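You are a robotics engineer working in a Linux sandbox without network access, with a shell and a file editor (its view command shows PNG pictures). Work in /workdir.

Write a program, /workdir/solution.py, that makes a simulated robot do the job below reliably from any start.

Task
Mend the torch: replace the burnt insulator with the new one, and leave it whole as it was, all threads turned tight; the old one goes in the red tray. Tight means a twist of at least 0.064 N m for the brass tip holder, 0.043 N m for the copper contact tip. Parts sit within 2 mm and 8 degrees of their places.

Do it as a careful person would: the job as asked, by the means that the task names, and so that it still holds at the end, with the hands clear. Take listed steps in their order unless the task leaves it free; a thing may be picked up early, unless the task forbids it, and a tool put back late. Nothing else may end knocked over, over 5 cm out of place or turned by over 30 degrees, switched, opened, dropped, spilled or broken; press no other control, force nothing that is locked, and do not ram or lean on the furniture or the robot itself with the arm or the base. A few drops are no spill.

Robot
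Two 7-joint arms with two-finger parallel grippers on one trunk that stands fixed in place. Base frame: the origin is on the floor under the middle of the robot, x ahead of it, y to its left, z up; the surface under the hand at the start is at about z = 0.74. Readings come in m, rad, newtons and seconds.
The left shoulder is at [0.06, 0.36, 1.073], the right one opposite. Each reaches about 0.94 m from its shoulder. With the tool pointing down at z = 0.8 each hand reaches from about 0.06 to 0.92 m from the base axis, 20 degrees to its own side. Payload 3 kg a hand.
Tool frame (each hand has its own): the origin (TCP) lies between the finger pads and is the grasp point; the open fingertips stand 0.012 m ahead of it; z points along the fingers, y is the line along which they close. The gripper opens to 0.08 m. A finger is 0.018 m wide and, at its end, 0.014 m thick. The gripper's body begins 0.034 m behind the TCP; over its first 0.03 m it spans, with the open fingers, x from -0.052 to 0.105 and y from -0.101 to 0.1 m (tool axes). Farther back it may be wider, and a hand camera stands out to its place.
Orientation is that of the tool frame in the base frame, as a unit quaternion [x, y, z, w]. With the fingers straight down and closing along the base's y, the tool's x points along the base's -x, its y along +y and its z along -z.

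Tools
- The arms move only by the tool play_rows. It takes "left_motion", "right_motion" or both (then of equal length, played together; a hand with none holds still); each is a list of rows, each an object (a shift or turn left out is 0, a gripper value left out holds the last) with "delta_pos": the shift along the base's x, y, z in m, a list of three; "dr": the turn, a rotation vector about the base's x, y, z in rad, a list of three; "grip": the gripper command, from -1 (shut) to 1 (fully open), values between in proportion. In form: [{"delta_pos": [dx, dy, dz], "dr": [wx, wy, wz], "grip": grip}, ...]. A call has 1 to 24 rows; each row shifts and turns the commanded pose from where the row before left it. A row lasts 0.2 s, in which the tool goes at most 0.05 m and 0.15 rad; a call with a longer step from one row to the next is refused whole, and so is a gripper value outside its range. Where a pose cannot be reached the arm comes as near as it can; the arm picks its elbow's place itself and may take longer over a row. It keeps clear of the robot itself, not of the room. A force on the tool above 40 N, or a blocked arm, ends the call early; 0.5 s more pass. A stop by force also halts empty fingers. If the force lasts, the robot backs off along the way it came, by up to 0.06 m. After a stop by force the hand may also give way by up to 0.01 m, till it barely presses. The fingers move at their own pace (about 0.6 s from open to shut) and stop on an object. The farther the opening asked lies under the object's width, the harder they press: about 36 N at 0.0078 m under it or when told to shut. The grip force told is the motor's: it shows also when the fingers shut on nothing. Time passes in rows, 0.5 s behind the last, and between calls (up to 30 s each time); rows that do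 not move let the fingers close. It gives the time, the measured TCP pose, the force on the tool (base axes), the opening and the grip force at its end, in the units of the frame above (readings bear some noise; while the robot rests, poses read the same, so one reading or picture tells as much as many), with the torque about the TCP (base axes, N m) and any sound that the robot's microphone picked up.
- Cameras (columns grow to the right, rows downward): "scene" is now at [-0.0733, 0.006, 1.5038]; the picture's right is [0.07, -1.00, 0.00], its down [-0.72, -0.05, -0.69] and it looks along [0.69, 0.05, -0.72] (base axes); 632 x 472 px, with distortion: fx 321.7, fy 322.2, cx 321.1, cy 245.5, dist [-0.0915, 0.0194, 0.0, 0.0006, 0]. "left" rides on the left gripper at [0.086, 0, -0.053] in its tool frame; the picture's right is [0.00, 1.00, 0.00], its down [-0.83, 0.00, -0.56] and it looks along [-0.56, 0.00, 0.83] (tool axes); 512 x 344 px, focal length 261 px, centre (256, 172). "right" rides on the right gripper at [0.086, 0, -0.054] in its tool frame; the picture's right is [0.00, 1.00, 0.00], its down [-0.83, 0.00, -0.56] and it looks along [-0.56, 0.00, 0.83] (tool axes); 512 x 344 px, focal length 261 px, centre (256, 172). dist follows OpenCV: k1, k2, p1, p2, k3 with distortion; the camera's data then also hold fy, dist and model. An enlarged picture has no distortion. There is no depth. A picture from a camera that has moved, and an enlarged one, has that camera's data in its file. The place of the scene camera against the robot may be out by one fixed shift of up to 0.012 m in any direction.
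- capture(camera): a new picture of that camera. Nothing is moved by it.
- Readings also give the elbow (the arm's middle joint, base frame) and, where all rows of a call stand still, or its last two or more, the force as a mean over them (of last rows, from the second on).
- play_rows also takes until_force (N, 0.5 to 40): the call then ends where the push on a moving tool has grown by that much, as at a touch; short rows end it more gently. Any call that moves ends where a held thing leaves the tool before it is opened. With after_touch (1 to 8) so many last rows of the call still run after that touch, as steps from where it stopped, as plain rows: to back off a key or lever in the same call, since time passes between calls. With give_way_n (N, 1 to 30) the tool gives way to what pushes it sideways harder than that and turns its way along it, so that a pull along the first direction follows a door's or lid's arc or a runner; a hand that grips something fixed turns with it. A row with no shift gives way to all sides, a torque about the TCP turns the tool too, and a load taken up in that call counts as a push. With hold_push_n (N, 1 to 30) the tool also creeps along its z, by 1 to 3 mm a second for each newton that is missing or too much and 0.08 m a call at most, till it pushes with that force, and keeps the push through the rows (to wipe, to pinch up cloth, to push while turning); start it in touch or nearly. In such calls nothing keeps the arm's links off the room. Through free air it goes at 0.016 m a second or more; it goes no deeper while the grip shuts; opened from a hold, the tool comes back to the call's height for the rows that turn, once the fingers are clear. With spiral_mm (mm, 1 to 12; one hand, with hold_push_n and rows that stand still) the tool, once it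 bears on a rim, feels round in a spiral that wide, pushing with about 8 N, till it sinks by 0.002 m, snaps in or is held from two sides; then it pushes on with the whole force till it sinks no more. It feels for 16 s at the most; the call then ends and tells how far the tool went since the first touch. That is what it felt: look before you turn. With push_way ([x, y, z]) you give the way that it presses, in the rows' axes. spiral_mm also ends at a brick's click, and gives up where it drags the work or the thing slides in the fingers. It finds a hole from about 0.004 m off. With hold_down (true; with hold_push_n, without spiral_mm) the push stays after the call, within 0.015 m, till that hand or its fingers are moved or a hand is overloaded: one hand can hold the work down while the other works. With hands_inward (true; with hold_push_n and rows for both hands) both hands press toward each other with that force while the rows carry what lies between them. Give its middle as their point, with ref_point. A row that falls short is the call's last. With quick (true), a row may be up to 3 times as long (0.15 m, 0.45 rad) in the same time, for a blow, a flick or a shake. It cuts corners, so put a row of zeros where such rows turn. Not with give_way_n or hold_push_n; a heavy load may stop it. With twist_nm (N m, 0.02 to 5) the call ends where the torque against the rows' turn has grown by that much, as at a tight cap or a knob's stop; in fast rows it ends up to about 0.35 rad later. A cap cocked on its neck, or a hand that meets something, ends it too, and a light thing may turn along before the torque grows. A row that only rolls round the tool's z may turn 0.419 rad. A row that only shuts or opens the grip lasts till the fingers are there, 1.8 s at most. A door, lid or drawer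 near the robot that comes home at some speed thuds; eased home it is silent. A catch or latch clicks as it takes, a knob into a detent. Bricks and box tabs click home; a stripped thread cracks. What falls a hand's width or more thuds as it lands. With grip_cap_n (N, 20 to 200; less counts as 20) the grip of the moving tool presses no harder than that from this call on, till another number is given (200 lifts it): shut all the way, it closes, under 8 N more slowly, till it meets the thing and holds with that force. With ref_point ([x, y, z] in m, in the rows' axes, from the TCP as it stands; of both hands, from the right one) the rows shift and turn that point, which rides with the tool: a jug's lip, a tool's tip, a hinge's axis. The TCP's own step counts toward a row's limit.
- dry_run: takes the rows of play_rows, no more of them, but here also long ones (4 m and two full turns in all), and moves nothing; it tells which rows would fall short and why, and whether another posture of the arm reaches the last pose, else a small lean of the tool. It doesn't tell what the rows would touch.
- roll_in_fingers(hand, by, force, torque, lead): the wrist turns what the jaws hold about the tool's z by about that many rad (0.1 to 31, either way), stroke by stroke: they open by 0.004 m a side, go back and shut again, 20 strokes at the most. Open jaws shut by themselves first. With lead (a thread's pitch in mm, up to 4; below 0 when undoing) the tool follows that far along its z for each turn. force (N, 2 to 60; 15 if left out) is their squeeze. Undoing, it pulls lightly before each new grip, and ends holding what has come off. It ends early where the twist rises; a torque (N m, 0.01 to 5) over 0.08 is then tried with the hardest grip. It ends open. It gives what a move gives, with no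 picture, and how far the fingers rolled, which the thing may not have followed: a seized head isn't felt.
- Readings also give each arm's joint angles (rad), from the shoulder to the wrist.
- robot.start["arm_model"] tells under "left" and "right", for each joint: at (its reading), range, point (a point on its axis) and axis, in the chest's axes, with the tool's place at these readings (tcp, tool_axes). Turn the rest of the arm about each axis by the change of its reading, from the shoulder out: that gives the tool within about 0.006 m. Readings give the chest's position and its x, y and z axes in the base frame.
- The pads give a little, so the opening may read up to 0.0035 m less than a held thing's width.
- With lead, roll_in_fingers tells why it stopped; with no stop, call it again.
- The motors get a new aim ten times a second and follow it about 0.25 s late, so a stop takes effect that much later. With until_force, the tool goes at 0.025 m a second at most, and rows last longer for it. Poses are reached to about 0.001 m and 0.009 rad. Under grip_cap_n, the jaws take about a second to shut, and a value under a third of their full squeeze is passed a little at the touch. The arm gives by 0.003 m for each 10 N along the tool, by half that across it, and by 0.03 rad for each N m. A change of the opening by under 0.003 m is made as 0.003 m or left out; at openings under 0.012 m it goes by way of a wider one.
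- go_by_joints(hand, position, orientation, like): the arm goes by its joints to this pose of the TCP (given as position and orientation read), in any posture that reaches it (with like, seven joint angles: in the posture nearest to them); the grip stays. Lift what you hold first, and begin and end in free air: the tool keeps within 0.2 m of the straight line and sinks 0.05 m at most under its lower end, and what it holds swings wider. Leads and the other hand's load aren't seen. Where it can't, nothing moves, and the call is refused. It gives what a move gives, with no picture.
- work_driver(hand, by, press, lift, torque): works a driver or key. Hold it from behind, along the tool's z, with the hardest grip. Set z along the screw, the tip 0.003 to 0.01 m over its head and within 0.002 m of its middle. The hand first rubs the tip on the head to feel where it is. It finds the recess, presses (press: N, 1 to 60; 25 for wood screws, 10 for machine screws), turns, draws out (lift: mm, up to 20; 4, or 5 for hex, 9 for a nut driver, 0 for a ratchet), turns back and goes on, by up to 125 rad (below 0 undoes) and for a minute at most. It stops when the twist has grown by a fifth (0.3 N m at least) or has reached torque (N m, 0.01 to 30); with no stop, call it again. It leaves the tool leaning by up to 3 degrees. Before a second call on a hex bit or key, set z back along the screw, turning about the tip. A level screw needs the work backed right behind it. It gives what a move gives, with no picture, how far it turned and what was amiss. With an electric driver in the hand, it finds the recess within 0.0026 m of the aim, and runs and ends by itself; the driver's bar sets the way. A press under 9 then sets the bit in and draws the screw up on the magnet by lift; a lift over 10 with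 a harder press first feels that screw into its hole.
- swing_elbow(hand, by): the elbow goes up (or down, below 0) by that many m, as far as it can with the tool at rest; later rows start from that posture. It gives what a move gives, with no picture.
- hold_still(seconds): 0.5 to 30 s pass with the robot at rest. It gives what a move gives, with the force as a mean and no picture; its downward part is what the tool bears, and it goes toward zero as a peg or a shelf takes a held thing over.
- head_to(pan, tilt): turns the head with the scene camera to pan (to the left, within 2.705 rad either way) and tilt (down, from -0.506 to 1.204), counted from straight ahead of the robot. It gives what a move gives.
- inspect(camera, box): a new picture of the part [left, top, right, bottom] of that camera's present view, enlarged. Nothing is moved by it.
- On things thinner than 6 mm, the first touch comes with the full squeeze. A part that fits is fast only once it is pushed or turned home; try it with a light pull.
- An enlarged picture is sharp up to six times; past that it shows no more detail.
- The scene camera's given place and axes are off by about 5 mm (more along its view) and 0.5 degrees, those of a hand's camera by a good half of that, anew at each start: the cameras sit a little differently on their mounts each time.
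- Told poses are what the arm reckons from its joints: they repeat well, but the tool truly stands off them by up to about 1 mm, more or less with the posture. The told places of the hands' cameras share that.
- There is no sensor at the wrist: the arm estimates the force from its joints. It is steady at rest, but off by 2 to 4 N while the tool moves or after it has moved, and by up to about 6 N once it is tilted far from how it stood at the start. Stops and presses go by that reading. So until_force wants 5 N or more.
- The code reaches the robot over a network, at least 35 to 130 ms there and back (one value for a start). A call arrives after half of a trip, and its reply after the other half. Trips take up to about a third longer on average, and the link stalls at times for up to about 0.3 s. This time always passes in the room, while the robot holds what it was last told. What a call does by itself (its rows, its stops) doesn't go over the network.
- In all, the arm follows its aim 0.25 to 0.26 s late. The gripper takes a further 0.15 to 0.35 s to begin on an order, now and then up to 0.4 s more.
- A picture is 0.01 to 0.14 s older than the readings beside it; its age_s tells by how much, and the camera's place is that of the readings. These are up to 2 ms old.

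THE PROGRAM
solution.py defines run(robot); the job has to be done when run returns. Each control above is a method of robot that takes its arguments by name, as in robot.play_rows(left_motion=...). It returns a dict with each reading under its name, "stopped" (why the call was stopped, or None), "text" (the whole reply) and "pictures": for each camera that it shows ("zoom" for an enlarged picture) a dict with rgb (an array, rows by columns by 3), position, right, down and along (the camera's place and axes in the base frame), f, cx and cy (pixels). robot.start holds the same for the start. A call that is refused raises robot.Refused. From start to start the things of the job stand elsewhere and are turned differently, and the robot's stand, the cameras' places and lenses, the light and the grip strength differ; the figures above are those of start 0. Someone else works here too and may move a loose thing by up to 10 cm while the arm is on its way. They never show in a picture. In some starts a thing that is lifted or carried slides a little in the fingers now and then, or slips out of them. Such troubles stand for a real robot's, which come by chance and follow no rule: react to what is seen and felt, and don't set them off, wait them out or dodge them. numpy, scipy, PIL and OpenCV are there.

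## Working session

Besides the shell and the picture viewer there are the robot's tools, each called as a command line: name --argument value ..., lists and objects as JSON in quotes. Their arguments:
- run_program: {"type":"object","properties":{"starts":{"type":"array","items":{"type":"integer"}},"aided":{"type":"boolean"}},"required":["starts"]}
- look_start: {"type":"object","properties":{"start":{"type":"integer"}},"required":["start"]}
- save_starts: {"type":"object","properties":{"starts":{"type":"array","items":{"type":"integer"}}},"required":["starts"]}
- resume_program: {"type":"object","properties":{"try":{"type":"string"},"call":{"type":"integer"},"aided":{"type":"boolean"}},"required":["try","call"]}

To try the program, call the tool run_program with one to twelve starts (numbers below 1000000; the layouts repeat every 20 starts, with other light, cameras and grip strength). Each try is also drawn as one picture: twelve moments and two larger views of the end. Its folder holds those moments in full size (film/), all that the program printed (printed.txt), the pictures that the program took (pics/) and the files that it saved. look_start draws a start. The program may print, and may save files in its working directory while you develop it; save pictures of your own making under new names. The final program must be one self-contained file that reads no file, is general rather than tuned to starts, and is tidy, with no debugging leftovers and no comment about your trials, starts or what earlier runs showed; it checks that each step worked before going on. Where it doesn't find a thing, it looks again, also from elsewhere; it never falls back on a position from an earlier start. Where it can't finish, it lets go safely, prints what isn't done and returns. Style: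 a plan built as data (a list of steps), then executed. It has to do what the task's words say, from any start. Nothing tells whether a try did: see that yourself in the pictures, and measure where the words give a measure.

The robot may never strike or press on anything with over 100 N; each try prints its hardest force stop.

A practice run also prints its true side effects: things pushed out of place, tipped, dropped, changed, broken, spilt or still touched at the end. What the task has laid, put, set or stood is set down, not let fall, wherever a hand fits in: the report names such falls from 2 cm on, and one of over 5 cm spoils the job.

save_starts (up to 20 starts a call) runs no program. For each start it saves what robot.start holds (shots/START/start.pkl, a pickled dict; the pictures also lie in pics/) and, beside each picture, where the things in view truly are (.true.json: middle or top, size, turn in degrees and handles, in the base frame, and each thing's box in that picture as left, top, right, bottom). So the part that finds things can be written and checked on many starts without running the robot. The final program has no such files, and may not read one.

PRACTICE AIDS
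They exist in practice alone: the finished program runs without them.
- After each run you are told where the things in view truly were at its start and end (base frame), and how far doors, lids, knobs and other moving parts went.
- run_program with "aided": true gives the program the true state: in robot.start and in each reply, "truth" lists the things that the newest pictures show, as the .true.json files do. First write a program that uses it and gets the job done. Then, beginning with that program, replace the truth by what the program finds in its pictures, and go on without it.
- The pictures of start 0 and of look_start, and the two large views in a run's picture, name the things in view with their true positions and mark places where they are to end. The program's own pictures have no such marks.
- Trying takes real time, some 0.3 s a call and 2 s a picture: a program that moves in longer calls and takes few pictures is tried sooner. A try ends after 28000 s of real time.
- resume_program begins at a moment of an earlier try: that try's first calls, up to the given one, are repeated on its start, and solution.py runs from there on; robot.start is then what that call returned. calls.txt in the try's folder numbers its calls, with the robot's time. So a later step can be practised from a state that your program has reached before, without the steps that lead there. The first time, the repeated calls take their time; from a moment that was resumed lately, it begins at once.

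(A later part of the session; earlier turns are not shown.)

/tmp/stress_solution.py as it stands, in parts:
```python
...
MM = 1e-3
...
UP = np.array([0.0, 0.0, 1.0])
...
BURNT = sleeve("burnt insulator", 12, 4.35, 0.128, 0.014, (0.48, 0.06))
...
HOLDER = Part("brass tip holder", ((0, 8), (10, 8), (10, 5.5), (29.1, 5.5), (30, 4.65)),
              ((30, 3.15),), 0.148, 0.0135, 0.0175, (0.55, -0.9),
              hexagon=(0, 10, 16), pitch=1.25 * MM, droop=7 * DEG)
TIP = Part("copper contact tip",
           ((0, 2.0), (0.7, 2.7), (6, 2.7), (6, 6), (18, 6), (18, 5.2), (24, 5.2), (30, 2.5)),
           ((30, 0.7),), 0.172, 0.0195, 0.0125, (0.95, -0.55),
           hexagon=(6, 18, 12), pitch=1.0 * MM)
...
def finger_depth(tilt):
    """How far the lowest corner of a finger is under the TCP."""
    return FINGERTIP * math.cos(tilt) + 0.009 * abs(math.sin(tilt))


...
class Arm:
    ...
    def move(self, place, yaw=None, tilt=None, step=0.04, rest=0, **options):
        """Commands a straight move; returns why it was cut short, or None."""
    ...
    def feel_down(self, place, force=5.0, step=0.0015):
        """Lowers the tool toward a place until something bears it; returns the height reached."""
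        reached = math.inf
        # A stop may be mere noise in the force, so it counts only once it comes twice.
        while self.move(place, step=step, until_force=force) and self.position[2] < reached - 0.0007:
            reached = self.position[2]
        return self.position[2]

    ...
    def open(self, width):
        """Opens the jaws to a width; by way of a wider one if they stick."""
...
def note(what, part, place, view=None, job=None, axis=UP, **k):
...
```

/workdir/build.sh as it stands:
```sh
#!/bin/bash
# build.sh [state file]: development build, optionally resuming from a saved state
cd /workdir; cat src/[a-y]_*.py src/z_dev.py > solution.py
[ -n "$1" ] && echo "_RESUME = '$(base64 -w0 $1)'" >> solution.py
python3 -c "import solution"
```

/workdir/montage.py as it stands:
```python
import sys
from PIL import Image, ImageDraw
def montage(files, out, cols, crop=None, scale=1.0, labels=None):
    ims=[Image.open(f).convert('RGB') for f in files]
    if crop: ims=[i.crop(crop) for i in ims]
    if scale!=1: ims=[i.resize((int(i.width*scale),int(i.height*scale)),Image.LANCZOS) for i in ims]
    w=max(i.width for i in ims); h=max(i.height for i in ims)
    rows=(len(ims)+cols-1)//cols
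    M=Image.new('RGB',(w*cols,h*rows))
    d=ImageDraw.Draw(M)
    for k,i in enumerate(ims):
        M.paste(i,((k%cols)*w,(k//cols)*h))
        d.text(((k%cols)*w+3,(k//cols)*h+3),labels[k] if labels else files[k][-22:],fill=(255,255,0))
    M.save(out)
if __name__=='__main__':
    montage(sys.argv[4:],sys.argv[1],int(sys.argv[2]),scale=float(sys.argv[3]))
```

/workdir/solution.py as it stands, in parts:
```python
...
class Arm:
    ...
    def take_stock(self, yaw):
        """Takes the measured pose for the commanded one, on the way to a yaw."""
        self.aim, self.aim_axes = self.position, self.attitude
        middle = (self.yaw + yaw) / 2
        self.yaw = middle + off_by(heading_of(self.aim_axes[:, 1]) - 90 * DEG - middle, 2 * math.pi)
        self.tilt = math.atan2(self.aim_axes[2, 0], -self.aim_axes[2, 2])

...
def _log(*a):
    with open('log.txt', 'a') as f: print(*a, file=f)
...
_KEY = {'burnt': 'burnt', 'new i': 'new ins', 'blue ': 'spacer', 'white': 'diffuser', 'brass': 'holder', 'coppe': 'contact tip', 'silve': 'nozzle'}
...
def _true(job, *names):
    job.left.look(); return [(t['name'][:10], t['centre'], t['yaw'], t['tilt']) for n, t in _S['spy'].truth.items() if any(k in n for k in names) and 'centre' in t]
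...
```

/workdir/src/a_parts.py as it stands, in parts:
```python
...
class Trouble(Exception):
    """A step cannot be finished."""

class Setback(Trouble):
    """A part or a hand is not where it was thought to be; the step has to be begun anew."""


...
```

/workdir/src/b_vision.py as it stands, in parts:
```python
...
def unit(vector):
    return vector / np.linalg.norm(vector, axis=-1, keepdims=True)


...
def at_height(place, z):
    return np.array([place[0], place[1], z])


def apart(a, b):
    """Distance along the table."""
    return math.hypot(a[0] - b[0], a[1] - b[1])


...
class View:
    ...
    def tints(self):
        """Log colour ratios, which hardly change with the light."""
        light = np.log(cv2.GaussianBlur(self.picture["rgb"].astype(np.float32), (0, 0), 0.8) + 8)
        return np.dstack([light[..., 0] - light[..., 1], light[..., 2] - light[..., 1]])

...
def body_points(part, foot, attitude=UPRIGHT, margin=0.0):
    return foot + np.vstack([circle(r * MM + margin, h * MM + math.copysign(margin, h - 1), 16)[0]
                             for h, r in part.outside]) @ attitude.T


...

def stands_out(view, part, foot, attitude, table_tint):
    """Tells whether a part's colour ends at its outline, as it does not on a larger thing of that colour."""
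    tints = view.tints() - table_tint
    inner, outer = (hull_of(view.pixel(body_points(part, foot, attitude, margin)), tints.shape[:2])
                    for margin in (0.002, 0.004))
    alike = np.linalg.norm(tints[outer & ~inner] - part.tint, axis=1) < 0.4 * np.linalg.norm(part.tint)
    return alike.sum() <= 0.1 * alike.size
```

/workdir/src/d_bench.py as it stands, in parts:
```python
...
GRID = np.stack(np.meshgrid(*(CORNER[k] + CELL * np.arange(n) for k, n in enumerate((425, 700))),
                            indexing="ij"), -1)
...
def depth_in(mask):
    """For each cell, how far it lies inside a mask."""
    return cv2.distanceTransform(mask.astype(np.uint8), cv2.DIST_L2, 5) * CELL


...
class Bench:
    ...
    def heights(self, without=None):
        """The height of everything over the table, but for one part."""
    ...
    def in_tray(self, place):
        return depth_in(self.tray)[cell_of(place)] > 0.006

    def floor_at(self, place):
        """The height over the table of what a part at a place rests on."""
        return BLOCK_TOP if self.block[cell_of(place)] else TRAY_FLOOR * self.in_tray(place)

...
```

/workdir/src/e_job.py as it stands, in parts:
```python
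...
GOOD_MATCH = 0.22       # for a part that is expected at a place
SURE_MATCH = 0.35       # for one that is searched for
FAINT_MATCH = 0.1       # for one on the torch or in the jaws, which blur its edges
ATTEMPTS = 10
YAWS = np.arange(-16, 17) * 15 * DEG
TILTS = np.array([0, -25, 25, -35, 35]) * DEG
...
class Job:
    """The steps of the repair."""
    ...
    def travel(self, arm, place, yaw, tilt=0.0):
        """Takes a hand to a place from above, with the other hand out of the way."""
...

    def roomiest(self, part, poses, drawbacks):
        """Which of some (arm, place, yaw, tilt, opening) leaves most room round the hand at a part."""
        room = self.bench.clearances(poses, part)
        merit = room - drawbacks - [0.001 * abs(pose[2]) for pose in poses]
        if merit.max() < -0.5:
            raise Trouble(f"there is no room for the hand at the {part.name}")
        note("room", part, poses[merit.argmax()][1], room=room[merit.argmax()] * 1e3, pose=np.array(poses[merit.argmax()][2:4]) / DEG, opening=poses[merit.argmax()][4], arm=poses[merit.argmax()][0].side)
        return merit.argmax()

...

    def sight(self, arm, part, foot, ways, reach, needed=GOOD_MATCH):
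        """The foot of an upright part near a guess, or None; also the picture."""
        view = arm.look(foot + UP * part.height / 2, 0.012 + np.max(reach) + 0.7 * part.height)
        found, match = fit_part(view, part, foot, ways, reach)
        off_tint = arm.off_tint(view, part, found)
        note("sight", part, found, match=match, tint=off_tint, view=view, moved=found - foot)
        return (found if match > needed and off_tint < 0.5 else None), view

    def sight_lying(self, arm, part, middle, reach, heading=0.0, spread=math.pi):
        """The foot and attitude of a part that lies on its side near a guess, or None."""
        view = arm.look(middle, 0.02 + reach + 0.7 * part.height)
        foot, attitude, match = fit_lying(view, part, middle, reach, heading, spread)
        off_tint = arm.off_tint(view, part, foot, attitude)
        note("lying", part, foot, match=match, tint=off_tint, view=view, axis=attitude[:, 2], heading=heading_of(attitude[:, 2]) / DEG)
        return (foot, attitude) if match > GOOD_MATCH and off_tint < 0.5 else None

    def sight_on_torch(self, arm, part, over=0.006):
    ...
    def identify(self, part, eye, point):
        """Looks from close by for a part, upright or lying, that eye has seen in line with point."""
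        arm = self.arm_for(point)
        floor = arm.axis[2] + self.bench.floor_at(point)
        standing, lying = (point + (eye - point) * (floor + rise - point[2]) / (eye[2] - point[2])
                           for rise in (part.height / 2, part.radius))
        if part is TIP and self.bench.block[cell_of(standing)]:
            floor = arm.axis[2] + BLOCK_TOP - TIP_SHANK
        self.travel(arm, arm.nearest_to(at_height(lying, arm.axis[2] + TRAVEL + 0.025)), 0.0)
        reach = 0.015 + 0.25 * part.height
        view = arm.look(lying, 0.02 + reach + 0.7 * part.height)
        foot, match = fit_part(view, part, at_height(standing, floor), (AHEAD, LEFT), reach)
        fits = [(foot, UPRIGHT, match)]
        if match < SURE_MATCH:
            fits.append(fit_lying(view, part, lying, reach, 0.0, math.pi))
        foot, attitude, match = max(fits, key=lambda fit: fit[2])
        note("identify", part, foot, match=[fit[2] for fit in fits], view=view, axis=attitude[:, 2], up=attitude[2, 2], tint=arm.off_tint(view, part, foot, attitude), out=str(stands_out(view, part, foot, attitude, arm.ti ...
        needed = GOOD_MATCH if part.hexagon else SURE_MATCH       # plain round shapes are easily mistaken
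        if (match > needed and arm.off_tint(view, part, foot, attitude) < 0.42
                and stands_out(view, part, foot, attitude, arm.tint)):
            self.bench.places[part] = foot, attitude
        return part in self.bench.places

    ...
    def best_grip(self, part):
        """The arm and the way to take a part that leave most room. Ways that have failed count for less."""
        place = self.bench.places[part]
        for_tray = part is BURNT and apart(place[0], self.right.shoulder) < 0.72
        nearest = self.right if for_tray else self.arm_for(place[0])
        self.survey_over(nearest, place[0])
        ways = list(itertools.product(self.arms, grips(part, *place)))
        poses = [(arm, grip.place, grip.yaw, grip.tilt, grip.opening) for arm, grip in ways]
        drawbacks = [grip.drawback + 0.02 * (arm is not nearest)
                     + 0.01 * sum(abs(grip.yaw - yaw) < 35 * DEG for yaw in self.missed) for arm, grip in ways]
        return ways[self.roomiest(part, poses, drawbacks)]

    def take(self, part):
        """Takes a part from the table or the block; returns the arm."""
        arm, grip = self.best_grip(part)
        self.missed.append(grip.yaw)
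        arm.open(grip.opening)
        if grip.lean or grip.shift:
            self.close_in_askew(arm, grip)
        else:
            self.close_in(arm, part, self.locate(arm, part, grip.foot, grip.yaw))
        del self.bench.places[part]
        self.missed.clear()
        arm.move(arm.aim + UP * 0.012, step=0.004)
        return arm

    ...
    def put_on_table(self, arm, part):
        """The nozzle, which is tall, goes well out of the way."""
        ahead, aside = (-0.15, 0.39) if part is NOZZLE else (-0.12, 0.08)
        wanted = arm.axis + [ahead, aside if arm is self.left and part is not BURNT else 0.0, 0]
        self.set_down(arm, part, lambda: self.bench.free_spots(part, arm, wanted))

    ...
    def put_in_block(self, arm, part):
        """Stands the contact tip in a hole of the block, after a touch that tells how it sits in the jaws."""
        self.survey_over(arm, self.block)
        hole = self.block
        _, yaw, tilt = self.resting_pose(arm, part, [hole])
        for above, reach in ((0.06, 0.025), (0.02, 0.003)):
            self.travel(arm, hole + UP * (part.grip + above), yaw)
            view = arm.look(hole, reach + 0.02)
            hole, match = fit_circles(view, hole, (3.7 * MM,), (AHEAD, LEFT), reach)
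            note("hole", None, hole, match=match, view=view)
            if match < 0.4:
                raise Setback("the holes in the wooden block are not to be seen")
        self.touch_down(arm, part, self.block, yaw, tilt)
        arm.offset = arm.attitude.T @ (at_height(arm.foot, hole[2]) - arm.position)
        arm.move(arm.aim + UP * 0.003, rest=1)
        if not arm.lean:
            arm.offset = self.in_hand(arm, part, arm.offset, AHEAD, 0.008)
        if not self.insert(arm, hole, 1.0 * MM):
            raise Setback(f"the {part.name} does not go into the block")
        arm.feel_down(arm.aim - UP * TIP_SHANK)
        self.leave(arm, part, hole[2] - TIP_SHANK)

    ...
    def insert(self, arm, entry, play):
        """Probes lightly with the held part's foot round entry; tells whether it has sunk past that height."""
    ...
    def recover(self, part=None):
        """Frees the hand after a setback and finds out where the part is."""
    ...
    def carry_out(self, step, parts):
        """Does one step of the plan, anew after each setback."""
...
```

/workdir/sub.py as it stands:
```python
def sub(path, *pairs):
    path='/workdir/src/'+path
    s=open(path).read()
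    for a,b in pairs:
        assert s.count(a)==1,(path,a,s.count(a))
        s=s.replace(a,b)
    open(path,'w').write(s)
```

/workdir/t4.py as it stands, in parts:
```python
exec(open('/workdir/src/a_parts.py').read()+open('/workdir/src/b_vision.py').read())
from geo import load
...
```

```bash
cd /workdir && cp /tmp/stress_solution.py solution.py && ls runs/054_start71/pics | grep png | tail -75 | head -30 | tr '\n' ' '; python3 montage.py /tmp/m1.png 3 0.8 runs/054_start76/pics/{275_zoom,289_zoom,291_zoom,364_zoom,662_zoom,667_zoom}.png
```

```text
303_zoom.png 309_zoom.png 319_left.png 328_zoom.png 333_zoom.png 393_left.png 403_zoom.png 408_zoom.png 423_left.png 426_left.png 428_zoom.png 430_left.png 433_zoom.png 436_zoom.png 442_zoom.png 448_left.png 457_zoom.png 465_zoom.png 479_left.png 486_left.png 488_zoom.png 490_zoom.png 492_zoom.png 493_left.png 499_right.png 504_zoom.png 507_zoom.png 512_zoom.png 513_zoom.png 514_left.png 
```

View /tmp/m1.png

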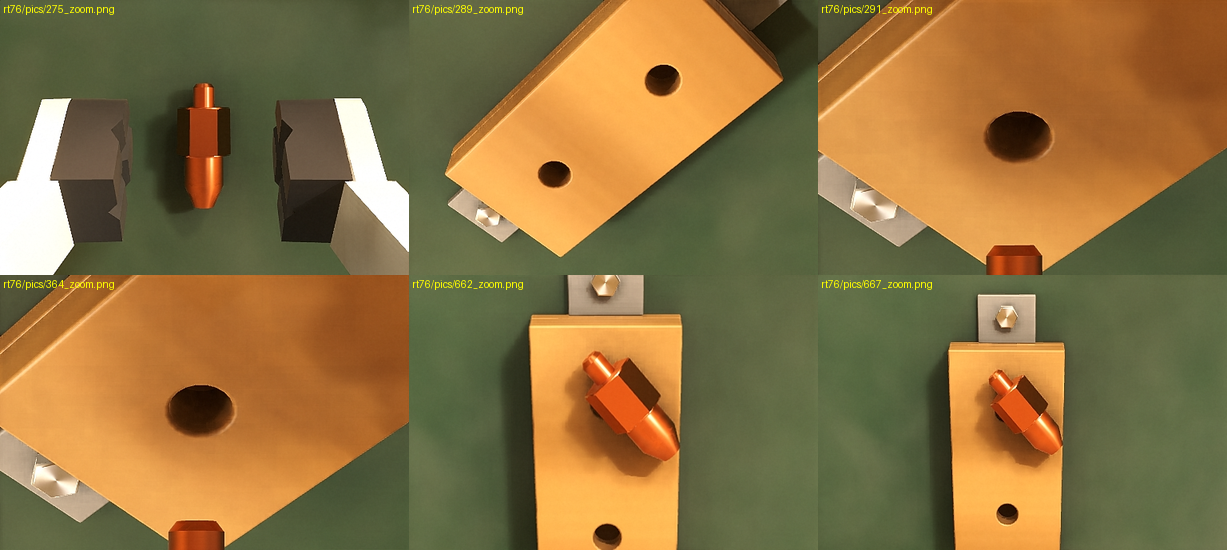

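```bash
cd /workdir && grep -E "identify|sight|SLIP" runs/054_start76/log.txt | tail -22 | cut -c1-190 | head -14; grep -B12 "has not stayed" runs/054_start76/log.txt | cut -c1-150 | head -14; python3 montage.py /tmp/m1.png 3 0.8 runs/054_start71/pics/{479_left,488_zoom,490_zoom,493_left,504_zoom,507_zoom}.png
```

```text
[629] identify tip @[707.9 442.4 740.8] err=[ 85.9 191.4 -2.2] tilt=90 yaw=131.0 match=[0.16 0.11] up=1.0 tint=0.71 out=True
[629] SLIP why=the copper contact tip is not to be found
[634] identify tip @[611. 241.3 758.8] err=[0.5 0. 0.8] tilt=90 yaw=131.0 match=[0.17 0.35] up=0.0 tint=0.1 out=False
[636] identify tip @[636.1 588.1 740.8] err=[ 14.1 337.1 -2.2] tilt=90 yaw=131.0 match=[0.22 0.18] up=1.0 tint=0.94 out=True
[638] identify tip @[562.6 705.2 746.8] err=[-59.4 439.2 -11.2] tilt=90 yaw=131.0 match=[0.11 0.15] up=0.0 tint=1.15 out=True
[640] identify tip @[595.5 762.4 746.8] err=[-35.3 499.3 -11.2] tilt=90 yaw=131.0 match=[0.16 0.19] up=0.0 tint=0.78 out=True
[648] identify tip @[707.1 442.7 740.8] err=[ 85.1 191.7 -2.2] tilt=90 yaw=131.0 match=[0.16 0.1 ] up=1.0 tint=0.69 out=True
[650] identify tip @[612.7 240.2 746.8] err=[ 2.1 -1.1 -11.2] tilt=90 yaw=131.0 match=[0.19 0.31] up=0.0 tint=0.08 out=False
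[650] SLIP why=the copper contact tip is not to be found
[655] identify tip @[610.7 240.6 758.8] err=[ 0.1 -0.7 0.8] tilt=90 yaw=131.0 match=[0.17 0.35] up=0.0 tint=0.08 out=False
[657] identify tip @[580.1 707.9 746.8] err=[-42.3 441.9 -11.2] tilt=90 yaw=131.0 match=[0.11 0.14] up=0.0 tint=1.04 out=True
[661] identify tip @[ 940.6 -123.8 739.7] err=[ 318.6 -374.8 -3.3] tilt=90 yaw=131.0 match=[0.03 0.03] up=1.0 tint=1.08 out=True
[671] identify tip @[613. 239.9 746.8] err=[ 2.1 -1.1 -11.2] tilt=90 yaw=131.0 match=[0.19 0.3 ] up=0.0 tint=0.09 out=False
[673] identify tip @[707.4 442.8 740.8] err=[ 85.4 191.8 -2.2] tilt=90 yaw=131.0 match=[0.17 0.11] up=1.0 tint=0.75 out=True
[545] hole @[623.1 244.7 752.8] match=0.72
[556] probe tip @[624.3 244.8 752.5] moved=[ 1.23 0.1 -0.28] force=[-1.5 1. 6.6]
[562] probe tip @[625.2 244.9 752.1] moved=[ 2.06 0.16 -0.77] force=[0.2 1.3 5.1]
[566] probe tip @[622. 244.5 752. ] moved=[-1.16 -0.2 -0.78] force=[-1.1 0.8 5.1]
[570] probe tip @[624.1 245.4 751.9] moved=[ 0.94 0.7 -0.88] force=[-2.1 0.3 3.6]
[574] probe tip @[623. 243.6 751.8] moved=[-0.16 -1.1 -0.98] force=[-0.8 1.4 3.4]
[577] probe tip @[623.2 245.6 751.8] moved=[ 0.04 0.9 -0.98] force=[-0.8 0.8 4. ]
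[582] probe tip @[623.9 243.4 751.4] moved=[ 0.83 -1.3 -1.38] force=[-0.9 1. 2.4]
[586] probe tip @[625.8 244.8 751.5] moved=[ 2.64 0.1 -1.28] force=[-1.4 1.5 4.7]
[589] probe tip @[625.2 246.4 751.2] moved=[ 2.04 1.7 -1.58] force=[-0.5 0.9 2.9]
[593] probe tip @[623.8 246.7 750.9] moved=[ 0.64 2. -1.88] force=[-0.2 0.6 2.1]
[606] sight tip @[613. 242.4 746.8] err=[-9. -8.6 3.8] tilt=90 yaw=131.0 match=0.16 tint=0.04 moved=[-10.72 -4.68 0. ]
[606] SLIP why=the copper contact tip has not stayed where it was put
```

View /tmp/m1.png

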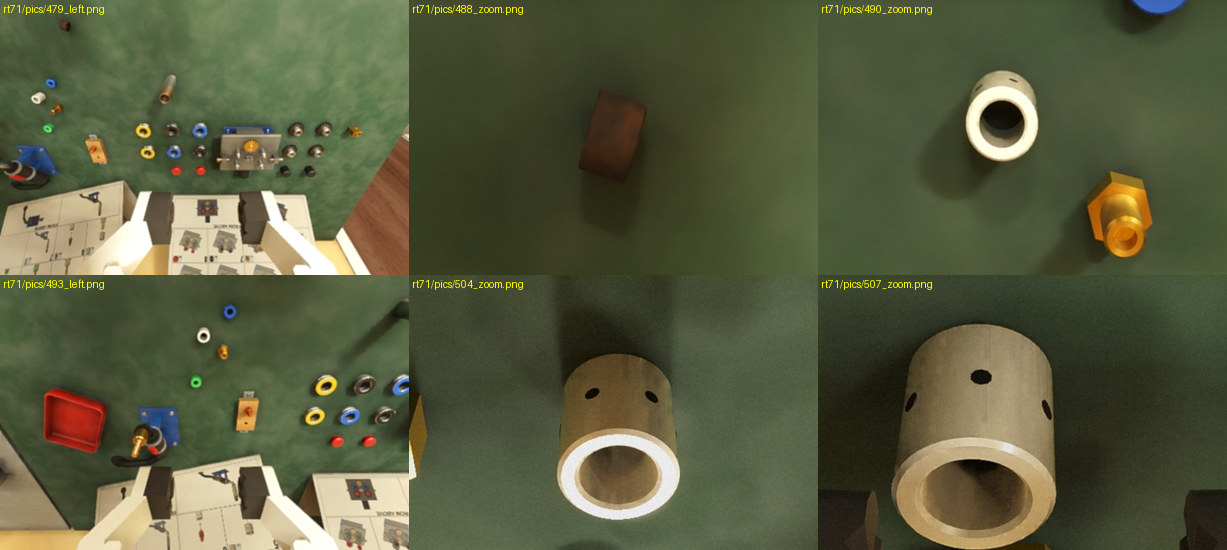

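```bash
cd /workdir && cp -r src old/src_v7 && cat > /tmp/p.py <<'E'
from sub import sub
sub('b_vision.py',
('''def stands_out(view, part, foot, attitude, table_tint):
''','''def stands_out(view, part, foot, attitude, table_tint, off_tint):
'''),
('''    alike = np.linalg.norm(tints[outer & ~inner] - part.tint, axis=1) < 0.4 * np.linalg.norm(part.tint)
''','''    within = min(off_tint + 0.15, 0.4 * np.linalg.norm(part.tint))
    alike = np.linalg.norm(tints[outer & ~inner] - part.tint, axis=1) < within
'''))
sub('d_bench.py',
('''    def floor_at(self, place):
''','''    def is_taken(self, place):
        """Tells whether a place is that of a part which is known."""
        return any(apart(place, foot) < 0.012 for foot, _ in self.places.values())

    def way_out(self, part, place):
        """The shortest way, roughly, from a place to one with room all round for the open fingers."""
        room = np.minimum(depth_in(self.heights(part) == 0), 0.06)
        worth = room - 0.4 * np.linalg.norm(GRID - place[:2], axis=-1)
        return unit(at_height(GRID[np.unravel_index(worth.argmax(), worth.shape)] - place[:2], 0) + 1e-9)

    def floor_at(self, place):
'''))
sub('e_job.py',
("ATTEMPTS = 10", "ATTEMPTS = 20"),
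('''        return (found if match > needed and off_tint < 0.5 else None), view
''','''        return (found if match > needed and off_tint < self.tint_limit(found) else None), view
'''),
('''        return (foot, attitude) if match > GOOD_MATCH and off_tint < 0.5 else None
''','''        return (foot, attitude) if match > GOOD_MATCH and off_tint < self.tint_limit(foot) else None
'''),
('''    def sight(self, arm, part, foot, ways, reach, needed=GOOD_MATCH):
''','''    def tint_limit(self, place):
        """How far a part's colour may be off at a place. The tray casts a red light."""
        return 0.7 if self.bench.in_tray(place) else 0.5

    def sight(self, arm, part, foot, ways, reach, needed=GOOD_MATCH):
'''),
('''out=str(stands_out(view, part, foot, attitude, arm.tint)))
        needed = GOOD_MATCH if part.hexagon else SURE_MATCH       # plain round shapes are easily mistaken
        if (match > needed and arm.off_tint(view, part, foot, attitude) < 0.42
                and stands_out(view, part, foot, attitude, arm.tint)):
''','''out=str(stands_out(view, part, foot, attitude, arm.tint, arm.off_tint(view, part, foot, attitude))))
        needed = GOOD_MATCH if part in (BURNT, HOLDER, TIP) else SURE_MATCH     # these have weak edges
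        off_tint = arm.off_tint(view, part, foot, attitude)
        if (match > needed and off_tint < 0.42 and stands_out(view, part, foot, attitude, arm.tint, off_tint)
                and not self.bench.is_taken(foot)):
'''),
('''        if not self.insert(arm, hole, 1.0 * MM):
''','''        if not self.insert(arm, hole, 1.0 * MM):
            self.put_on_table(arm, part)        # for a new grip
'''),
('''    def take(self, part):
        """Takes a part from the table or the block; returns the arm."""
''','''    def drag_clear(self, part):
        """Draws a part that the jaws cannot get round a little way out, with the shut fingertips on top of it."""
        points = body_points(part, *self.bench.places[part])
        top = at_height(points.mean(0), points[:, 2].max())
        way = self.bench.way_out(part, top)
        poses = [(arm, top + way * 0.004 + UP * finger_depth(tilt), yaw, tilt, 0.0)
                 for arm in self.arms for yaw in YAWS for tilt in TILTS]
        arm, place, yaw, tilt, _ = poses[self.roomiest(part, poses, [0.03 * abs(pose[3]) for pose in poses])]
        arm.open(0.0)
        self.travel(arm, place + UP * 0.012, yaw, tilt)
        arm.feel_down(place - UP * 0.004)
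        note("drag", part, arm.position, moved=arm.position - place, way=way, force=arm.force)
        arm.move(arm.aim + way * 0.02, step=0.003)
        note("dragged", part, arm.position, force=arm.force)
        arm.move(arm.aim + UP * 0.004, step=0.001)
        self.missed.clear()

    def take(self, part):
        """Takes a part from the table or the block; returns the arm."""
'''),
)
E
python3 /tmp/p.py && ./build.sh && ls runs/054_start62/state* runs/053_start69/state* runs/054_start72/state* runs/052_start66/state* runs/053_start67/state* | sed 's/.*runs.//' | tr '\n' ' '; grep -n "SLIP why=dropped" runs/054_start62/log.txt runs/053_start69/log.txt runs/054_start72/log.txt runs/052_start66/log.txt runs/053_start67/log.txt; grep -c . runs/054_start62/calls.txt; tail -2 runs/054_start62/calls.txt
```

```text
052_start66/state_0055.pkl 052_start66/state_0066.pkl 052_start66/state_0194.pkl 052_start66/state_0291.pkl 053_start67/state_0056.pkl 053_start67/state_0066.pkl 053_start67/state_0093.pkl 053_start67/state_0263.pkl 053_start67/state_0287.pkl 053_start67/state_0474.pkl 053_start67/state_0499.pkl 053_start69/state_0057.pkl 053_start69/state_0067.pkl 053_start69/state_0091.pkl 053_start69/state_0258.pkl 053_start69/state_0282.pkl 054_start62/state_0055.pkl 054_start62/state_0068.pkl 054_start62/state_0184.pkl 054_start62/state_0266.pkl 054_start62/state_0289.pkl 054_start62/state_0371.pkl 054_start72/state_0055.pkl 054_start72/state_0066.pkl 054_start72/state_0181.pkl 054_start72/state_0263.pkl 054_start72/state_0285.pkl 054_start72/state_0356.pkl runs/054_start62/log.txt:11:[90] SLIP why=dropped on purpose
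runs/054_start62/log.txt:65:[389] SLIP why=dropped on purpose
runs/053_start69/log.txt:23:[165] SLIP why=dropped on purpose
runs/053_start69/log.txt:57:[348] SLIP why=dropped on purpose
runs/054_start72/log.txt:11:[84] SLIP why=dropped on purpose
runs/054_start72/log.txt:64:[375] SLIP why=dropped on purpose
runs/052_start66/log.txt:11:[86] SLIP why=dropped on purpose
runs/052_start66/log.txt:51:[310] SLIP why=dropped on purpose
runs/053_start67/log.txt:23:[171] SLIP why=dropped on purpose
runs/053_start67/log.txt:58:[363] SLIP why=dropped on purpose
runs/053_start67/log.txt:90:[520] SLIP why=dropped on purpose
507
506 748.2 s play_rows
507 752.7 s play_rows
```

```bash
cd /workdir && cat > /tmp/p.py <<'E'
from sub import sub
sub('a_parts.py',
('''class Setback(Trouble):''','''class NoRoom(Trouble):
    """The hand cannot get at a place."""


class Setback(Trouble):'''))
sub('e_job.py',
('''    def roomiest(self, part, poses, drawbacks):
''','''    def roomiest(self, part, poses, drawbacks, least=-0.5):
'''),
('''        if merit.max() < -0.5:
            raise Trouble(f"there is no room for the hand at the {part.name}")
''','''        merit[room < least] = -math.inf
        if room.max() < least:
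            raise NoRoom(f"there is no room for the hand at the {part.name}")
'''),
('''        return ways[self.roomiest(part, poses, drawbacks)]

    def drag_clear''','''        return ways[self.roomiest(part, poses, drawbacks, 0.0 if self.missed else -0.012)]

    def drag_clear'''),
('''        arm, grip = self.best_grip(part)
        self.missed.append''','''        try:
            arm, grip = self.best_grip(part)
        except NoRoom:
            self.drag_clear(part)
            raise Setback(f"the {part.name} had to be drawn clear first") from None
        self.missed.append'''),
)
E
python3 /tmp/p.py && cat > exp_drop.sh <<'E'
#!/bin/bash
# exp_drop.sh state PART : resume after a drop of PART during its take_off
cd /workdir; ./build.sh $1
cat >> solution.py <<F
def _EXP(job):
    for arm in job.arms: arm.held = None; arm.lean = 0.0; arm.take_stock(0.0)
    if $2 in job.bench.stack: job.bench.stack.remove($2)
    job.recover($2)
    job.carry_out(Job.take_off, ($2,))
    _log('END', _true(job, _KEY[$2.name[:5]]))
F
python3 -c "import solution"
E
chmod +x exp_drop.sh && ./exp_drop.sh runs/054_start62/state_0371.pkl SPACER
```

```text
(no output)
```

resume_program --try "054_start62" --call 389 --aided true

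```text
start 62: the program ran to its end; ended at 733 s after 93 calls; force stops 0; side effects: none; picture: runs/056_start62/film.png
truly, at the start (base frame, m): new insulator middle [0.554, -0.243, 0.746], turned 84.0 degrees; silver nozzle middle [0.55, -0.08, 0.897], turned -90.0 degrees; mig scrap top [0.471, -0.06, 0.744], turned 44.0 degrees; long plain rib middle [0.602, -0.59, 0.77], turned -90.0 degrees; long holed plate middle [0.654, -0.59, 0.77], turned -90.0 degrees
truly, at the end (base frame, m): blue spacer ring middle [0.383, -0.111, 0.744], turned -45.0 degrees; white gas diffuser middle [0.402, 0.028, 0.75], turned -105.0 degrees; brass tip holder middle [0.449, 0.06, 0.755], turned 55.0 degrees; copper contact tip middle [0.572, 0.095, 0.761], turned -120.0 degrees; silver nozzle middle [0.4, 0.311, 0.787], turned 152.0 degrees; burnt insulator middle [0.55, -0.08, 0.874], turned -90.0 degrees; mig scrap top [0.471, -0.06, 0.744], turned 44.0 degrees; red tray middle [0.471, -0.06, 0.752], turned 44.0 degrees; grooved yellow roller middle [0.525, 0.23, 0.746], turned -90.0 degrees; grooved yellow roller middle [0.593, 0.23, 0.746], turned -90.0 degrees; plain black roller middle [0.525, 0.3, 0.746], turned -90.0 degrees; grooved blue roller middle [0.525, 0.37, 0.746], turned -90.0 degrees
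Trying again: the blue spacer ring had to be drawn clear first.
Trying again: the blue spacer ring had to be drawn clear first.
Trying again: the blue spacer ring had to be drawn clear first.
The torch is mended.
calls 464 time 732.3 real 84
```

```bash
cd /workdir && cut -c1-185 $(ls -d runs/* | tail -1)/log.txt | head -50
```

```text
== [375] t=586.5 experiment
[384] identify ring @[476.2 -97.6 743.8] err=[ 0.2 0.4 -0.2] tilt=0 yaw=-61.0 match=[0.68] up=1.0 tint=0.26 out=True
[385] room ring @[476.9 -93.7 763.8] room=2.0 pose=[0. 0.] opening=0.0 arm=left
[394] drag ring @[477.2 -94.5 764.3] moved=[ 0.3 -0.83 0.49] way=[0.18 0.98 0. ] force=[ 0.3 0.4 -0.7]
[395] dragged ring @[480. -74.3 764. ] force=[-0.3 0.5 -1. ]
[396] SLIP why=the blue spacer ring had to be drawn clear first
[401] identify ring @[476.8 -97.9 743.8] err=[ 0.8 0.1 -0.2] tilt=0 yaw=-61.0 match=[0.68] up=1.0 tint=0.26 out=True
[402] room ring @[477.5 -94. 763.8] room=2.0 pose=[0. 0.] opening=0.0 arm=left
[410] drag ring @[477.7 -93.7 764.1] moved=[0.24 0.28 0.29] way=[0.16 0.99 0. ] force=[-0.4 0.6 0.3]
[411] dragged ring @[480.7 -74.7 764. ] force=[ 0.6 -0.7 -0.4]
[412] SLIP why=the blue spacer ring had to be drawn clear first
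[418] identify ring @[477. -97.2 743.8] err=[ 1. 0.8 -0.2] tilt=0 yaw=-61.0 match=[0.68] up=1.0 tint=0.25 out=True
[419] room ring @[477.6 -93.2 763.8] room=2.0 pose=[30. 0.] opening=0.0 arm=left
[427] drag ring @[477.6 -93.6 763.7] moved=[ 0.01 -0.36 -0.11] way=[0.16 0.99 0. ] force=[-1.1 0.6 -0.5]
[428] dragged ring @[480.7 -73.4 764.3] force=[-0.6 1. 0.3]
[429] SLIP why=the blue spacer ring had to be drawn clear first
[435] identify ring @[479.3 -82.5 743.8] err=[ 0.3 0.5 -0.2] tilt=0 yaw=-61.0 match=[0.68] up=1.0 tint=0.23 out=True
[437] room ring @[479.3 -82.5 757.3] room=-5.8 pose=[15. 0.] opening=32.0 arm=right
[440] sight ring @[479.8 -82.6 743.8] err=[ 0.8 0.4 -0.2] tilt=0 yaw=-61.0 match=0.68 tint=0.34 moved=[ 0.56 -0.02 0. ]
[443] sight ring @[479.4 -82.5 743.8] err=[ 0.4 0.5 -0.2] tilt=0 yaw=-61.0 match=0.63 tint=0.37 moved=[-0.41 0.04 0. ]
[448] sight ring @[479.3 -82.7 743.8] err=[ 0.3 0.3 -0.2] tilt=0 yaw=-61.0 match=0.63 tint=0.53 moved=[-0.48 -0.27 0. ]
[451] room ring @[ 390.9 -118. 752.9] room=22.0 pose=[45. 0.] opening=32.0 arm=right
[454] room ring @[ 384.8 -110.3 752.9] room=22.0 pose=[30. 0.] opening=32.0 arm=right
[463] sight ring @[ 384.3 -110.8 739.8] err=[ 1.3 0.2 -0.2] tilt=0 yaw=-45.0 match=0.63 tint=0.05 moved=[-0.25 -0.99 0. ]
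END [('blue space', [0.383, -0.111, 0.744], -45.0, 0)]
```

```bash
cd /workdir && python3 - <<'E'
from sub import sub
sub('e_job.py',
('''        arm.feel_down(place - UP * 0.004)
        note("drag"''','''        arm.feel_down(place - UP * 0.004)
        arm.move(arm.aim - UP * 0.0015)
        note("drag"'''),
("arm.move(arm.aim + UP * 0.004, step=0.001)\n        self.missed", "arm.move(arm.aim + UP * 0.005, step=0.001)\n        self.missed"))
E
./exp_drop.sh runs/053_start69/state_0282.pkl HOLDER
```

```text
(no output)
```

resume_program --try "053_start69" --call 348 --aided true

```text
start 69: the program ran to its end; ended at 833 s after 184 calls; force stops 0; side effects: none; picture: runs/057_start69/film.png
truly, at the start (base frame, m): new insulator middle [0.675, -0.034, 0.746], turned 74.0 degrees; copper contact tip middle [0.55, 0.12, 0.927], turned -90.0 degrees; silver nozzle middle [0.55, 0.12, 0.897], turned -90.0 degrees; mig scrap top [0.45, 0.043, 0.744], turned 154.0 degrees; grooved yellow roller middle [0.525, 0.43, 0.746], turned -90.0 degrees; grooved yellow roller middle [0.593, 0.43, 0.746], turned -90.0 degrees; plain black roller middle [0.525, 0.5, 0.746], turned -90.0 degrees; grooved blue roller middle [0.593, 0.5, 0.746], turned -90.0 degrees; red axle cap middle [0.661, 0.5, 0.746], turned -90.0 degrees; grooved blue roller middle [0.525, 0.57, 0.746], turned -90.0 degrees; plain black roller middle [0.593, 0.57, 0.746], turned -90.0 degrees; long plain rib middle [0.602, -0.39, 0.77], turned -90.0 degrees
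truly, at the end (base frame, m): new insulator middle [0.675, -0.034, 0.746], turned 74.0 degrees; blue spacer ring middle [0.55, 0.12, 0.884], turned -90.0 degrees; white gas diffuser middle [0.427, 0.2, 0.75], turned -109.0 degrees; brass tip holder middle [0.462, 0.243, 0.755], turned 74.0 degrees; copper contact tip middle [0.573, 0.295, 0.761], turned -59.0 degrees; silver nozzle middle [0.399, 0.51, 0.787], turned -91.0 degrees; mig scrap top [0.446, 0.038, 0.744], turned 154.0 degrees; grooved yellow roller middle [0.525, 0.43, 0.746], turned -90.0 degrees; red tray middle [0.446, 0.038, 0.752], turned 154.0 degrees; grooved yellow roller middle [0.593, 0.43, 0.746], turned -90.0 degrees; plain black roller middle [0.525, 0.5, 0.746], turned -90.0 degrees; grooved blue roller middle [0.593, 0.5, 0.746], turned -90.0 degrees; red axle cap middle [0.661, 0.5, 0.746], turned -90.0 degrees; grooved blue roller middle [0.525, 0.57, 0.746], turned -90.0 degrees; plain black roller middle [0.593, 0.57, 0.746], turned -90.0 degrees; red axle cap middle [0.661, 0.57, 0.746], turned -90.0 degrees
Trying again: something is in the way of the fingers at the brass tip holder.
Trying again: the brass tip holder had to be drawn clear first.
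Trying again: something is in the way of the fingers at the brass tip holder.
Trying again: the brass tip holder had to be drawn clear first.
Trying again: something is in the way of the fingers at the brass tip holder.
The torch is mended.
calls 466 time 832.4 real 254
```

```bash
cd /workdir && cut -c1-165 $(ls -d runs/* | tail -1)/log.txt | head -40; ./exp_drop.sh runs/054_start72/state_0356.pkl SPACER
```

```text
== [286] t=521.7 experiment
[292] identify holder @[487.3 44.7 755.4] err=[ 0.8 -1.4 1.6] tilt=100 yaw=153.0 match=[0.16 0.44] up=-0.12 tint=0.44 out=True
[294] identify holder @[553.8 755.9 751.4] err=[ 64.9 717.9 -2.4] tilt=100 yaw=153.0 match=[0.11 0.18] up=-0.12 tint=1.11 out=True
[303] identify holder @[487. 44.7 755.4] err=[ 0.5 -1.4 1.6] tilt=100 yaw=153.0 match=[0.17 0.45] up=-0.12 tint=0.41 out=True
[305] room holder @[471.8 40.8 761.8] room=-10.0 pose=[-57. 25.] opening=44.0 arm=left
[310] lying holder @[486.7 44.8 755.4] err=[ 0.5 -1.6 1.6] tilt=100 yaw=153.0 match=0.48 tint=0.37 heading=-145.5
[313] SLIP why=something is in the way of the fingers at the brass tip holder
[318] identify holder @[487.2 43.2 755.4] err=[ 0.7 -1.9 1.6] tilt=100 yaw=153.0 match=[0.15 0.44] up=-0.12 tint=0.43 out=True
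[322] identify holder @[487.2 43.4 755.4] err=[ 0.7 -1.7 1.6] tilt=100 yaw=153.0 match=[0.17 0.46] up=-0.12 tint=0.41 out=True
[324] room holder @[471.3 37.8 775.3] room=8.0 pose=[0. 0.] opening=0.0 arm=left
[329] drag holder @[471.9 37.7 774.5] moved=[ 0.63 -0.11 -0.85] way=[-0.68 0.73 0. ] force=[-2.1 -1.4 6.1]
[330] dragged holder @[457.6 52.6 773.5] force=[-0.5 -0.3 1.4]
[331] SLIP why=the brass tip holder had to be drawn clear first
[334] identify holder @[487.1 42.8 755.4] err=[ 0.5 -2. 1.6] tilt=100 yaw=151.0 match=[0.15 0.43] up=-0.12 tint=0.41 out=True
[336] room holder @[471.8 39.3 761.8] room=-8.8 pose=[-58.5 25. ] opening=44.0 arm=left
[341] lying holder @[486.5 43.2 755.4] err=[-0. -1.9 1.6] tilt=100 yaw=151.0 match=0.45 tint=0.4 heading=-147.0
[344] SLIP why=something is in the way of the fingers at the brass tip holder
[349] identify holder @[486.5 41.8 755.4] err=[ 0.8 -1. 1.6] tilt=100 yaw=152.0 match=[0.15 0.44] up=-0.12 tint=0.41 out=True
[351] room holder @[469.6 35.4 775.3] room=8.0 pose=[0. 0.] opening=0.0 arm=left
[356] drag holder @[470.2 34.8 774.2] moved=[ 0.64 -0.57 -1.15] way=[-0.9 0.44 0. ] force=[-2.1 0.3 6.8]
[357] dragged holder @[451.4 44.2 773. ] force=[ 0.2 -2.3 0.7]
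[358] SLIP why=the brass tip holder had to be drawn clear first
[361] identify holder @[481.5 46.2 755.4] err=[-0.6 0.2 1.6] tilt=99 yaw=139.0 match=[0.13 0.43] up=-0.12 tint=0.09 out=True
[363] room holder @[473.8 32.5 759.1] room=-5.8 pose=[-48. 0.] opening=44.0 arm=left
[367] lying holder @[482.5 45.2 755.4] err=[-0.1 -0.2 1.6] tilt=99 yaw=139.0 match=0.39 tint=0.19 heading=-141.0
[370] SLIP why=something is in the way of the fingers at the brass tip holder
[374] identify holder @[477. 43.2 755.4] err=[-0.1 -0.7 1.6] tilt=99 yaw=140.0 match=[0.12 0.44] up=-0.12 tint=0.08 out=True
[376] room holder @[465.9 33.3 759.1] room=2.0 pose=[-48. 0.] opening=44.0 arm=left
[380] lying holder @[477.6 42.4 755.4] err=[ 0.1 -1. 1.6] tilt=99 yaw=140.0 match=0.39 tint=0.2 heading=-141.0
[386] room holder @[433.5 366.7 754.6] room=22.0 pose=[15. 0.] opening=44.0 arm=left
[390] room holder @[379.3 358.6 754.6] room=22.0 pose=[30. 0.] opening=44.0 arm=left
[401] lying holder @[378.5 371.5 751.4] err=[ 0.6 -1.1 1.6] tilt=100 yaw=-128.0 match=0.4 tint=0.22 heading=-65.83
[403] room holder @[383.2 361.1 757.7] room=22.0 pose=[-65.83 50. ] opening=31.5 arm=left
[409] lying holder @[379.6 371.9 751.4] err=[ 2.4 -0.4 1.6] tilt=100 yaw=-128.0 match=0.4 tint=0.11 heading=-62.83
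[415] room holder @[464.3 250.6 757.4] room=22.0 pose=[-105. -29.] opening=31.5 arm=left
[419] room holder @[464.3 250.6 757.4] room=22.0 pose=[-105. -29.] opening=31.5 arm=left
[435] sight holder @[463.6 245.7 741.6] err=[ 0.6 -0.3 1.6] tilt=0 yaw=92.0 match=0.5 tint=0.21 moved=[ 0.79 -0.3 0. ]
[437] room holder @[463.6 245.7 755.1] room=22.0 pose=[15. 0.] opening=31.5 arm=left
[441] sight holder @[464.1 245.5 741.6] err=[ 1.1 -0.5 1.6] tilt=0 yaw=92.0 match=0.52 tint=0.07 moved=[ 0.44 -0.28 0. ]
[444] sight holder @[463.5 245.3 741.6] err=[ 0.5 -0.7 1.6] tilt=0 yaw=92.0 match=0.6 tint=0.1 moved=[-0.56 -0.13 0. ]
```

resume_program --try "054_start72" --call 375 --aided true

```text
start 72: the program ran to its end; ended at 594 s after 13 calls; force stops 0; side effects: none; picture: runs/058_start72/film.png
truly, at the start (base frame, m): new insulator middle [0.43, 0.219, 0.746], turned -123.0 degrees; copper contact tip middle [0.6, 0.07, 0.927], turned -90.0 degrees; silver nozzle middle [0.6, 0.07, 0.897], turned -90.0 degrees; mig scrap top [0.619, -0.098, 0.744], turned -123.0 degrees; red tray middle [0.619, -0.098, 0.752], turned -123.0 degrees; grooved yellow roller middle [0.575, 0.38, 0.746], turned -90.0 degrees
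truly, at the end (base frame, m): new insulator middle [0.43, 0.219, 0.746], turned -123.0 degrees; blue spacer ring middle [0.734, 0.093, 0.749], turned 135.0 degrees; white gas diffuser middle [0.481, 0.151, 0.75], turned -90.0 degrees; brass tip holder middle [0.438, 0.117, 0.755], turned -120.0 degrees; copper contact tip middle [0.623, 0.245, 0.761], turned -120.0 degrees; silver nozzle middle [0.451, 0.461, 0.787], turned -178.0 degrees; burnt insulator middle [0.601, 0.07, 0.874], turned -90.0 degrees; mig scrap top [0.619, -0.098, 0.744], turned -123.0 degrees
Stopped: there is no room for the hand at the blue spacer ring. Not done: experiment
calls 369 time 593.8 real 13
```

```bash
cd /workdir && cut -c1-165 $(ls -d runs/* | tail -1)/log.txt | head -30; ./exp_drop.sh runs/052_start66/state_0291.pkl DIFFUSER
```

```text
== [360] t=577.6 experiment
[365] identify ring @[732.1 89.9 749.8] err=[ 0.9 -0.2 0.8] tilt=90 yaw=135.0 match=[0.17 0.57] up=0.0 tint=0.26 out=True
```

resume_program --try "052_start66" --call 310 --aided true

```text
start 66: the program ran to its end; ended at 648 s after 103 calls; force stops 0; side effects: none; picture: runs/059_start66/film.png
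truly, at the start (base frame, m): new insulator middle [0.621, 0.109, 0.746], turned -72.0 degrees; copper contact tip middle [0.55, 0.02, 0.927], turned -90.0 degrees; silver nozzle middle [0.55, 0.02, 0.897], turned -90.0 degrees; mig scrap top [0.532, -0.096, 0.744], turned -99.0 degrees
truly, at the end (base frame, m): white gas diffuser middle [0.429, 0.099, 0.75], turned 112.0 degrees; mig scrap top [0.532, -0.096, 0.744], turned -99.0 degrees; red tray middle [0.532, -0.096, 0.752], turned -99.0 degrees; grooved yellow roller middle [0.593, 0.33, 0.746], turned -90.0 degrees; long plain rib middle [0.602, -0.49, 0.77], turned -90.0 degrees
The torch is mended.
calls 394 time 647.9 real 148
```

```bash
cd /workdir && cut -c1-165 $(ls -d runs/* | tail -1)/log.txt | head -30
```

```text
== [295] t=481.2 experiment
[301] identify diffus @[514.8 59. 750.4] err=[1.2 0.1 1.4] tilt=90 yaw=171.0 match=[0.19 0.81] up=0.0 tint=0.07 out=True
[303] room diffus @[508.3 49.9 757.6] room=0.0 pose=[ -9. -25.] opening=34.0 arm=left
[308] lying diffus @[513.5 59.4 750.4] err=[-0. 0.6 1.4] tilt=90 yaw=171.0 match=0.78 tint=0.01 heading=-99.0
[316] room diffus @[425.6 102.5 758. ] room=22.0 pose=[-30. -25.] opening=34.0 arm=left
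[320] room diffus @[425.6 102.5 758. ] room=22.0 pose=[-30. -25.] opening=34.0 arm=left
[333] lying diffus @[436.6 108.8 750.4] err=[0.6 0.1 1.4] tilt=90 yaw=150.0 match=0.72 tint=0.15 heading=-119.75
[335] room diffus @[429.6 96.7 757.5] room=22.0 pose=[-119.75 50. ] opening=32.0 arm=left
[341] lying diffus @[436.6 108.7 750.4] err=[0.7 0. 1.4] tilt=90 yaw=150.0 match=0.75 tint=0.28 heading=-119.75
[349] room diffus @[411.2 117.5 757.5] room=22.0 pose=[-120. -34.] opening=32.0 arm=left
[354] room diffus @[411.2 117.5 757.5] room=22.0 pose=[-120. -34.] opening=32.0 arm=left
[368] sight diffus @[408.6 111.7 741.4] err=[0.6 0.7 1.4] tilt=0 yaw=113.0 match=0.65 tint=0.03 moved=[ 0.06 -1.04 0. ]
[370] room diffus @[408.6 111.7 757.4] room=22.0 pose=[0. 0.] opening=32.0 arm=left
[374] sight diffus @[408.4 112.1 741.4] err=[0.4 1.1 1.4] tilt=0 yaw=113.0 match=0.65 tint=0.16 moved=[-0.12 0.33 0. ]
[377] sight diffus @[407.9 111.6 741.4] err=[-0.1 0.6 1.4] tilt=0 yaw=113.0 match=0.62 tint=0.03 moved=[-0.53 -0.5 0. ]
[380] sight diffus @[407.9 111.6 741.4] err=[-0.1 0.6 1.4] tilt=0 yaw=113.0 match=0.54 tint=0.08 moved=[-0.56 0.04 0. ]
[383] room diffus @[430.3 99.7 757.3] room=22.0 pose=[0. 0.] opening=32.0 arm=left
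[385] room diffus @[430.3 99.7 757.3] room=22.0 pose=[0. 0.] opening=32.0 arm=left
[393] sight diffus @[429.5 99.8 741.4] err=[0.5 0.8 1.4] tilt=0 yaw=112.0 match=0.62 tint=0.01 moved=[-0.35 0.06 0. ]
END [('white gas ', [0.429, 0.099, 0.75], 112.0, 0)]
```

```bash
cd /workdir && ls runs | tail -3 && ls runs/054_start71/state* runs/054_start76/state* | sed 's/.*runs.//' | tr '\n' ' ' && ./exp_drop.sh runs/054_start71/state_0411.pkl BURNT
```

```text
057_start69
058_start72
059_start66
054_start71/state_0054.pkl 054_start71/state_0065.pkl 054_start71/state_0180.pkl 054_start71/state_0265.pkl 054_start71/state_0288.pkl 054_start71/state_0359.pkl 054_start71/state_0411.pkl 054_start76/state_0055.pkl 054_start76/state_0066.pkl 054_start76/state_0120.pkl 
```

resume_program --try "054_start71" --call 432 --aided true

```text
start 71: the program ran to its end; ended at 835 s after 112 calls; force stops 0; side effects: none; picture: runs/060_start71/film.png
truly, at the start (base frame, m): new insulator middle [0.517, 0.097, 0.746], turned -1.0 degrees; copper contact tip middle [0.55, 0.02, 0.927], turned -90.0 degrees; silver nozzle middle [0.55, 0.02, 0.897], turned -90.0 degrees; mig scrap top [0.602, -0.144, 0.744], turned -114.0 degrees
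truly, at the end (base frame, m): 
The torch is mended.
calls 523 time 834.5 real 148
```

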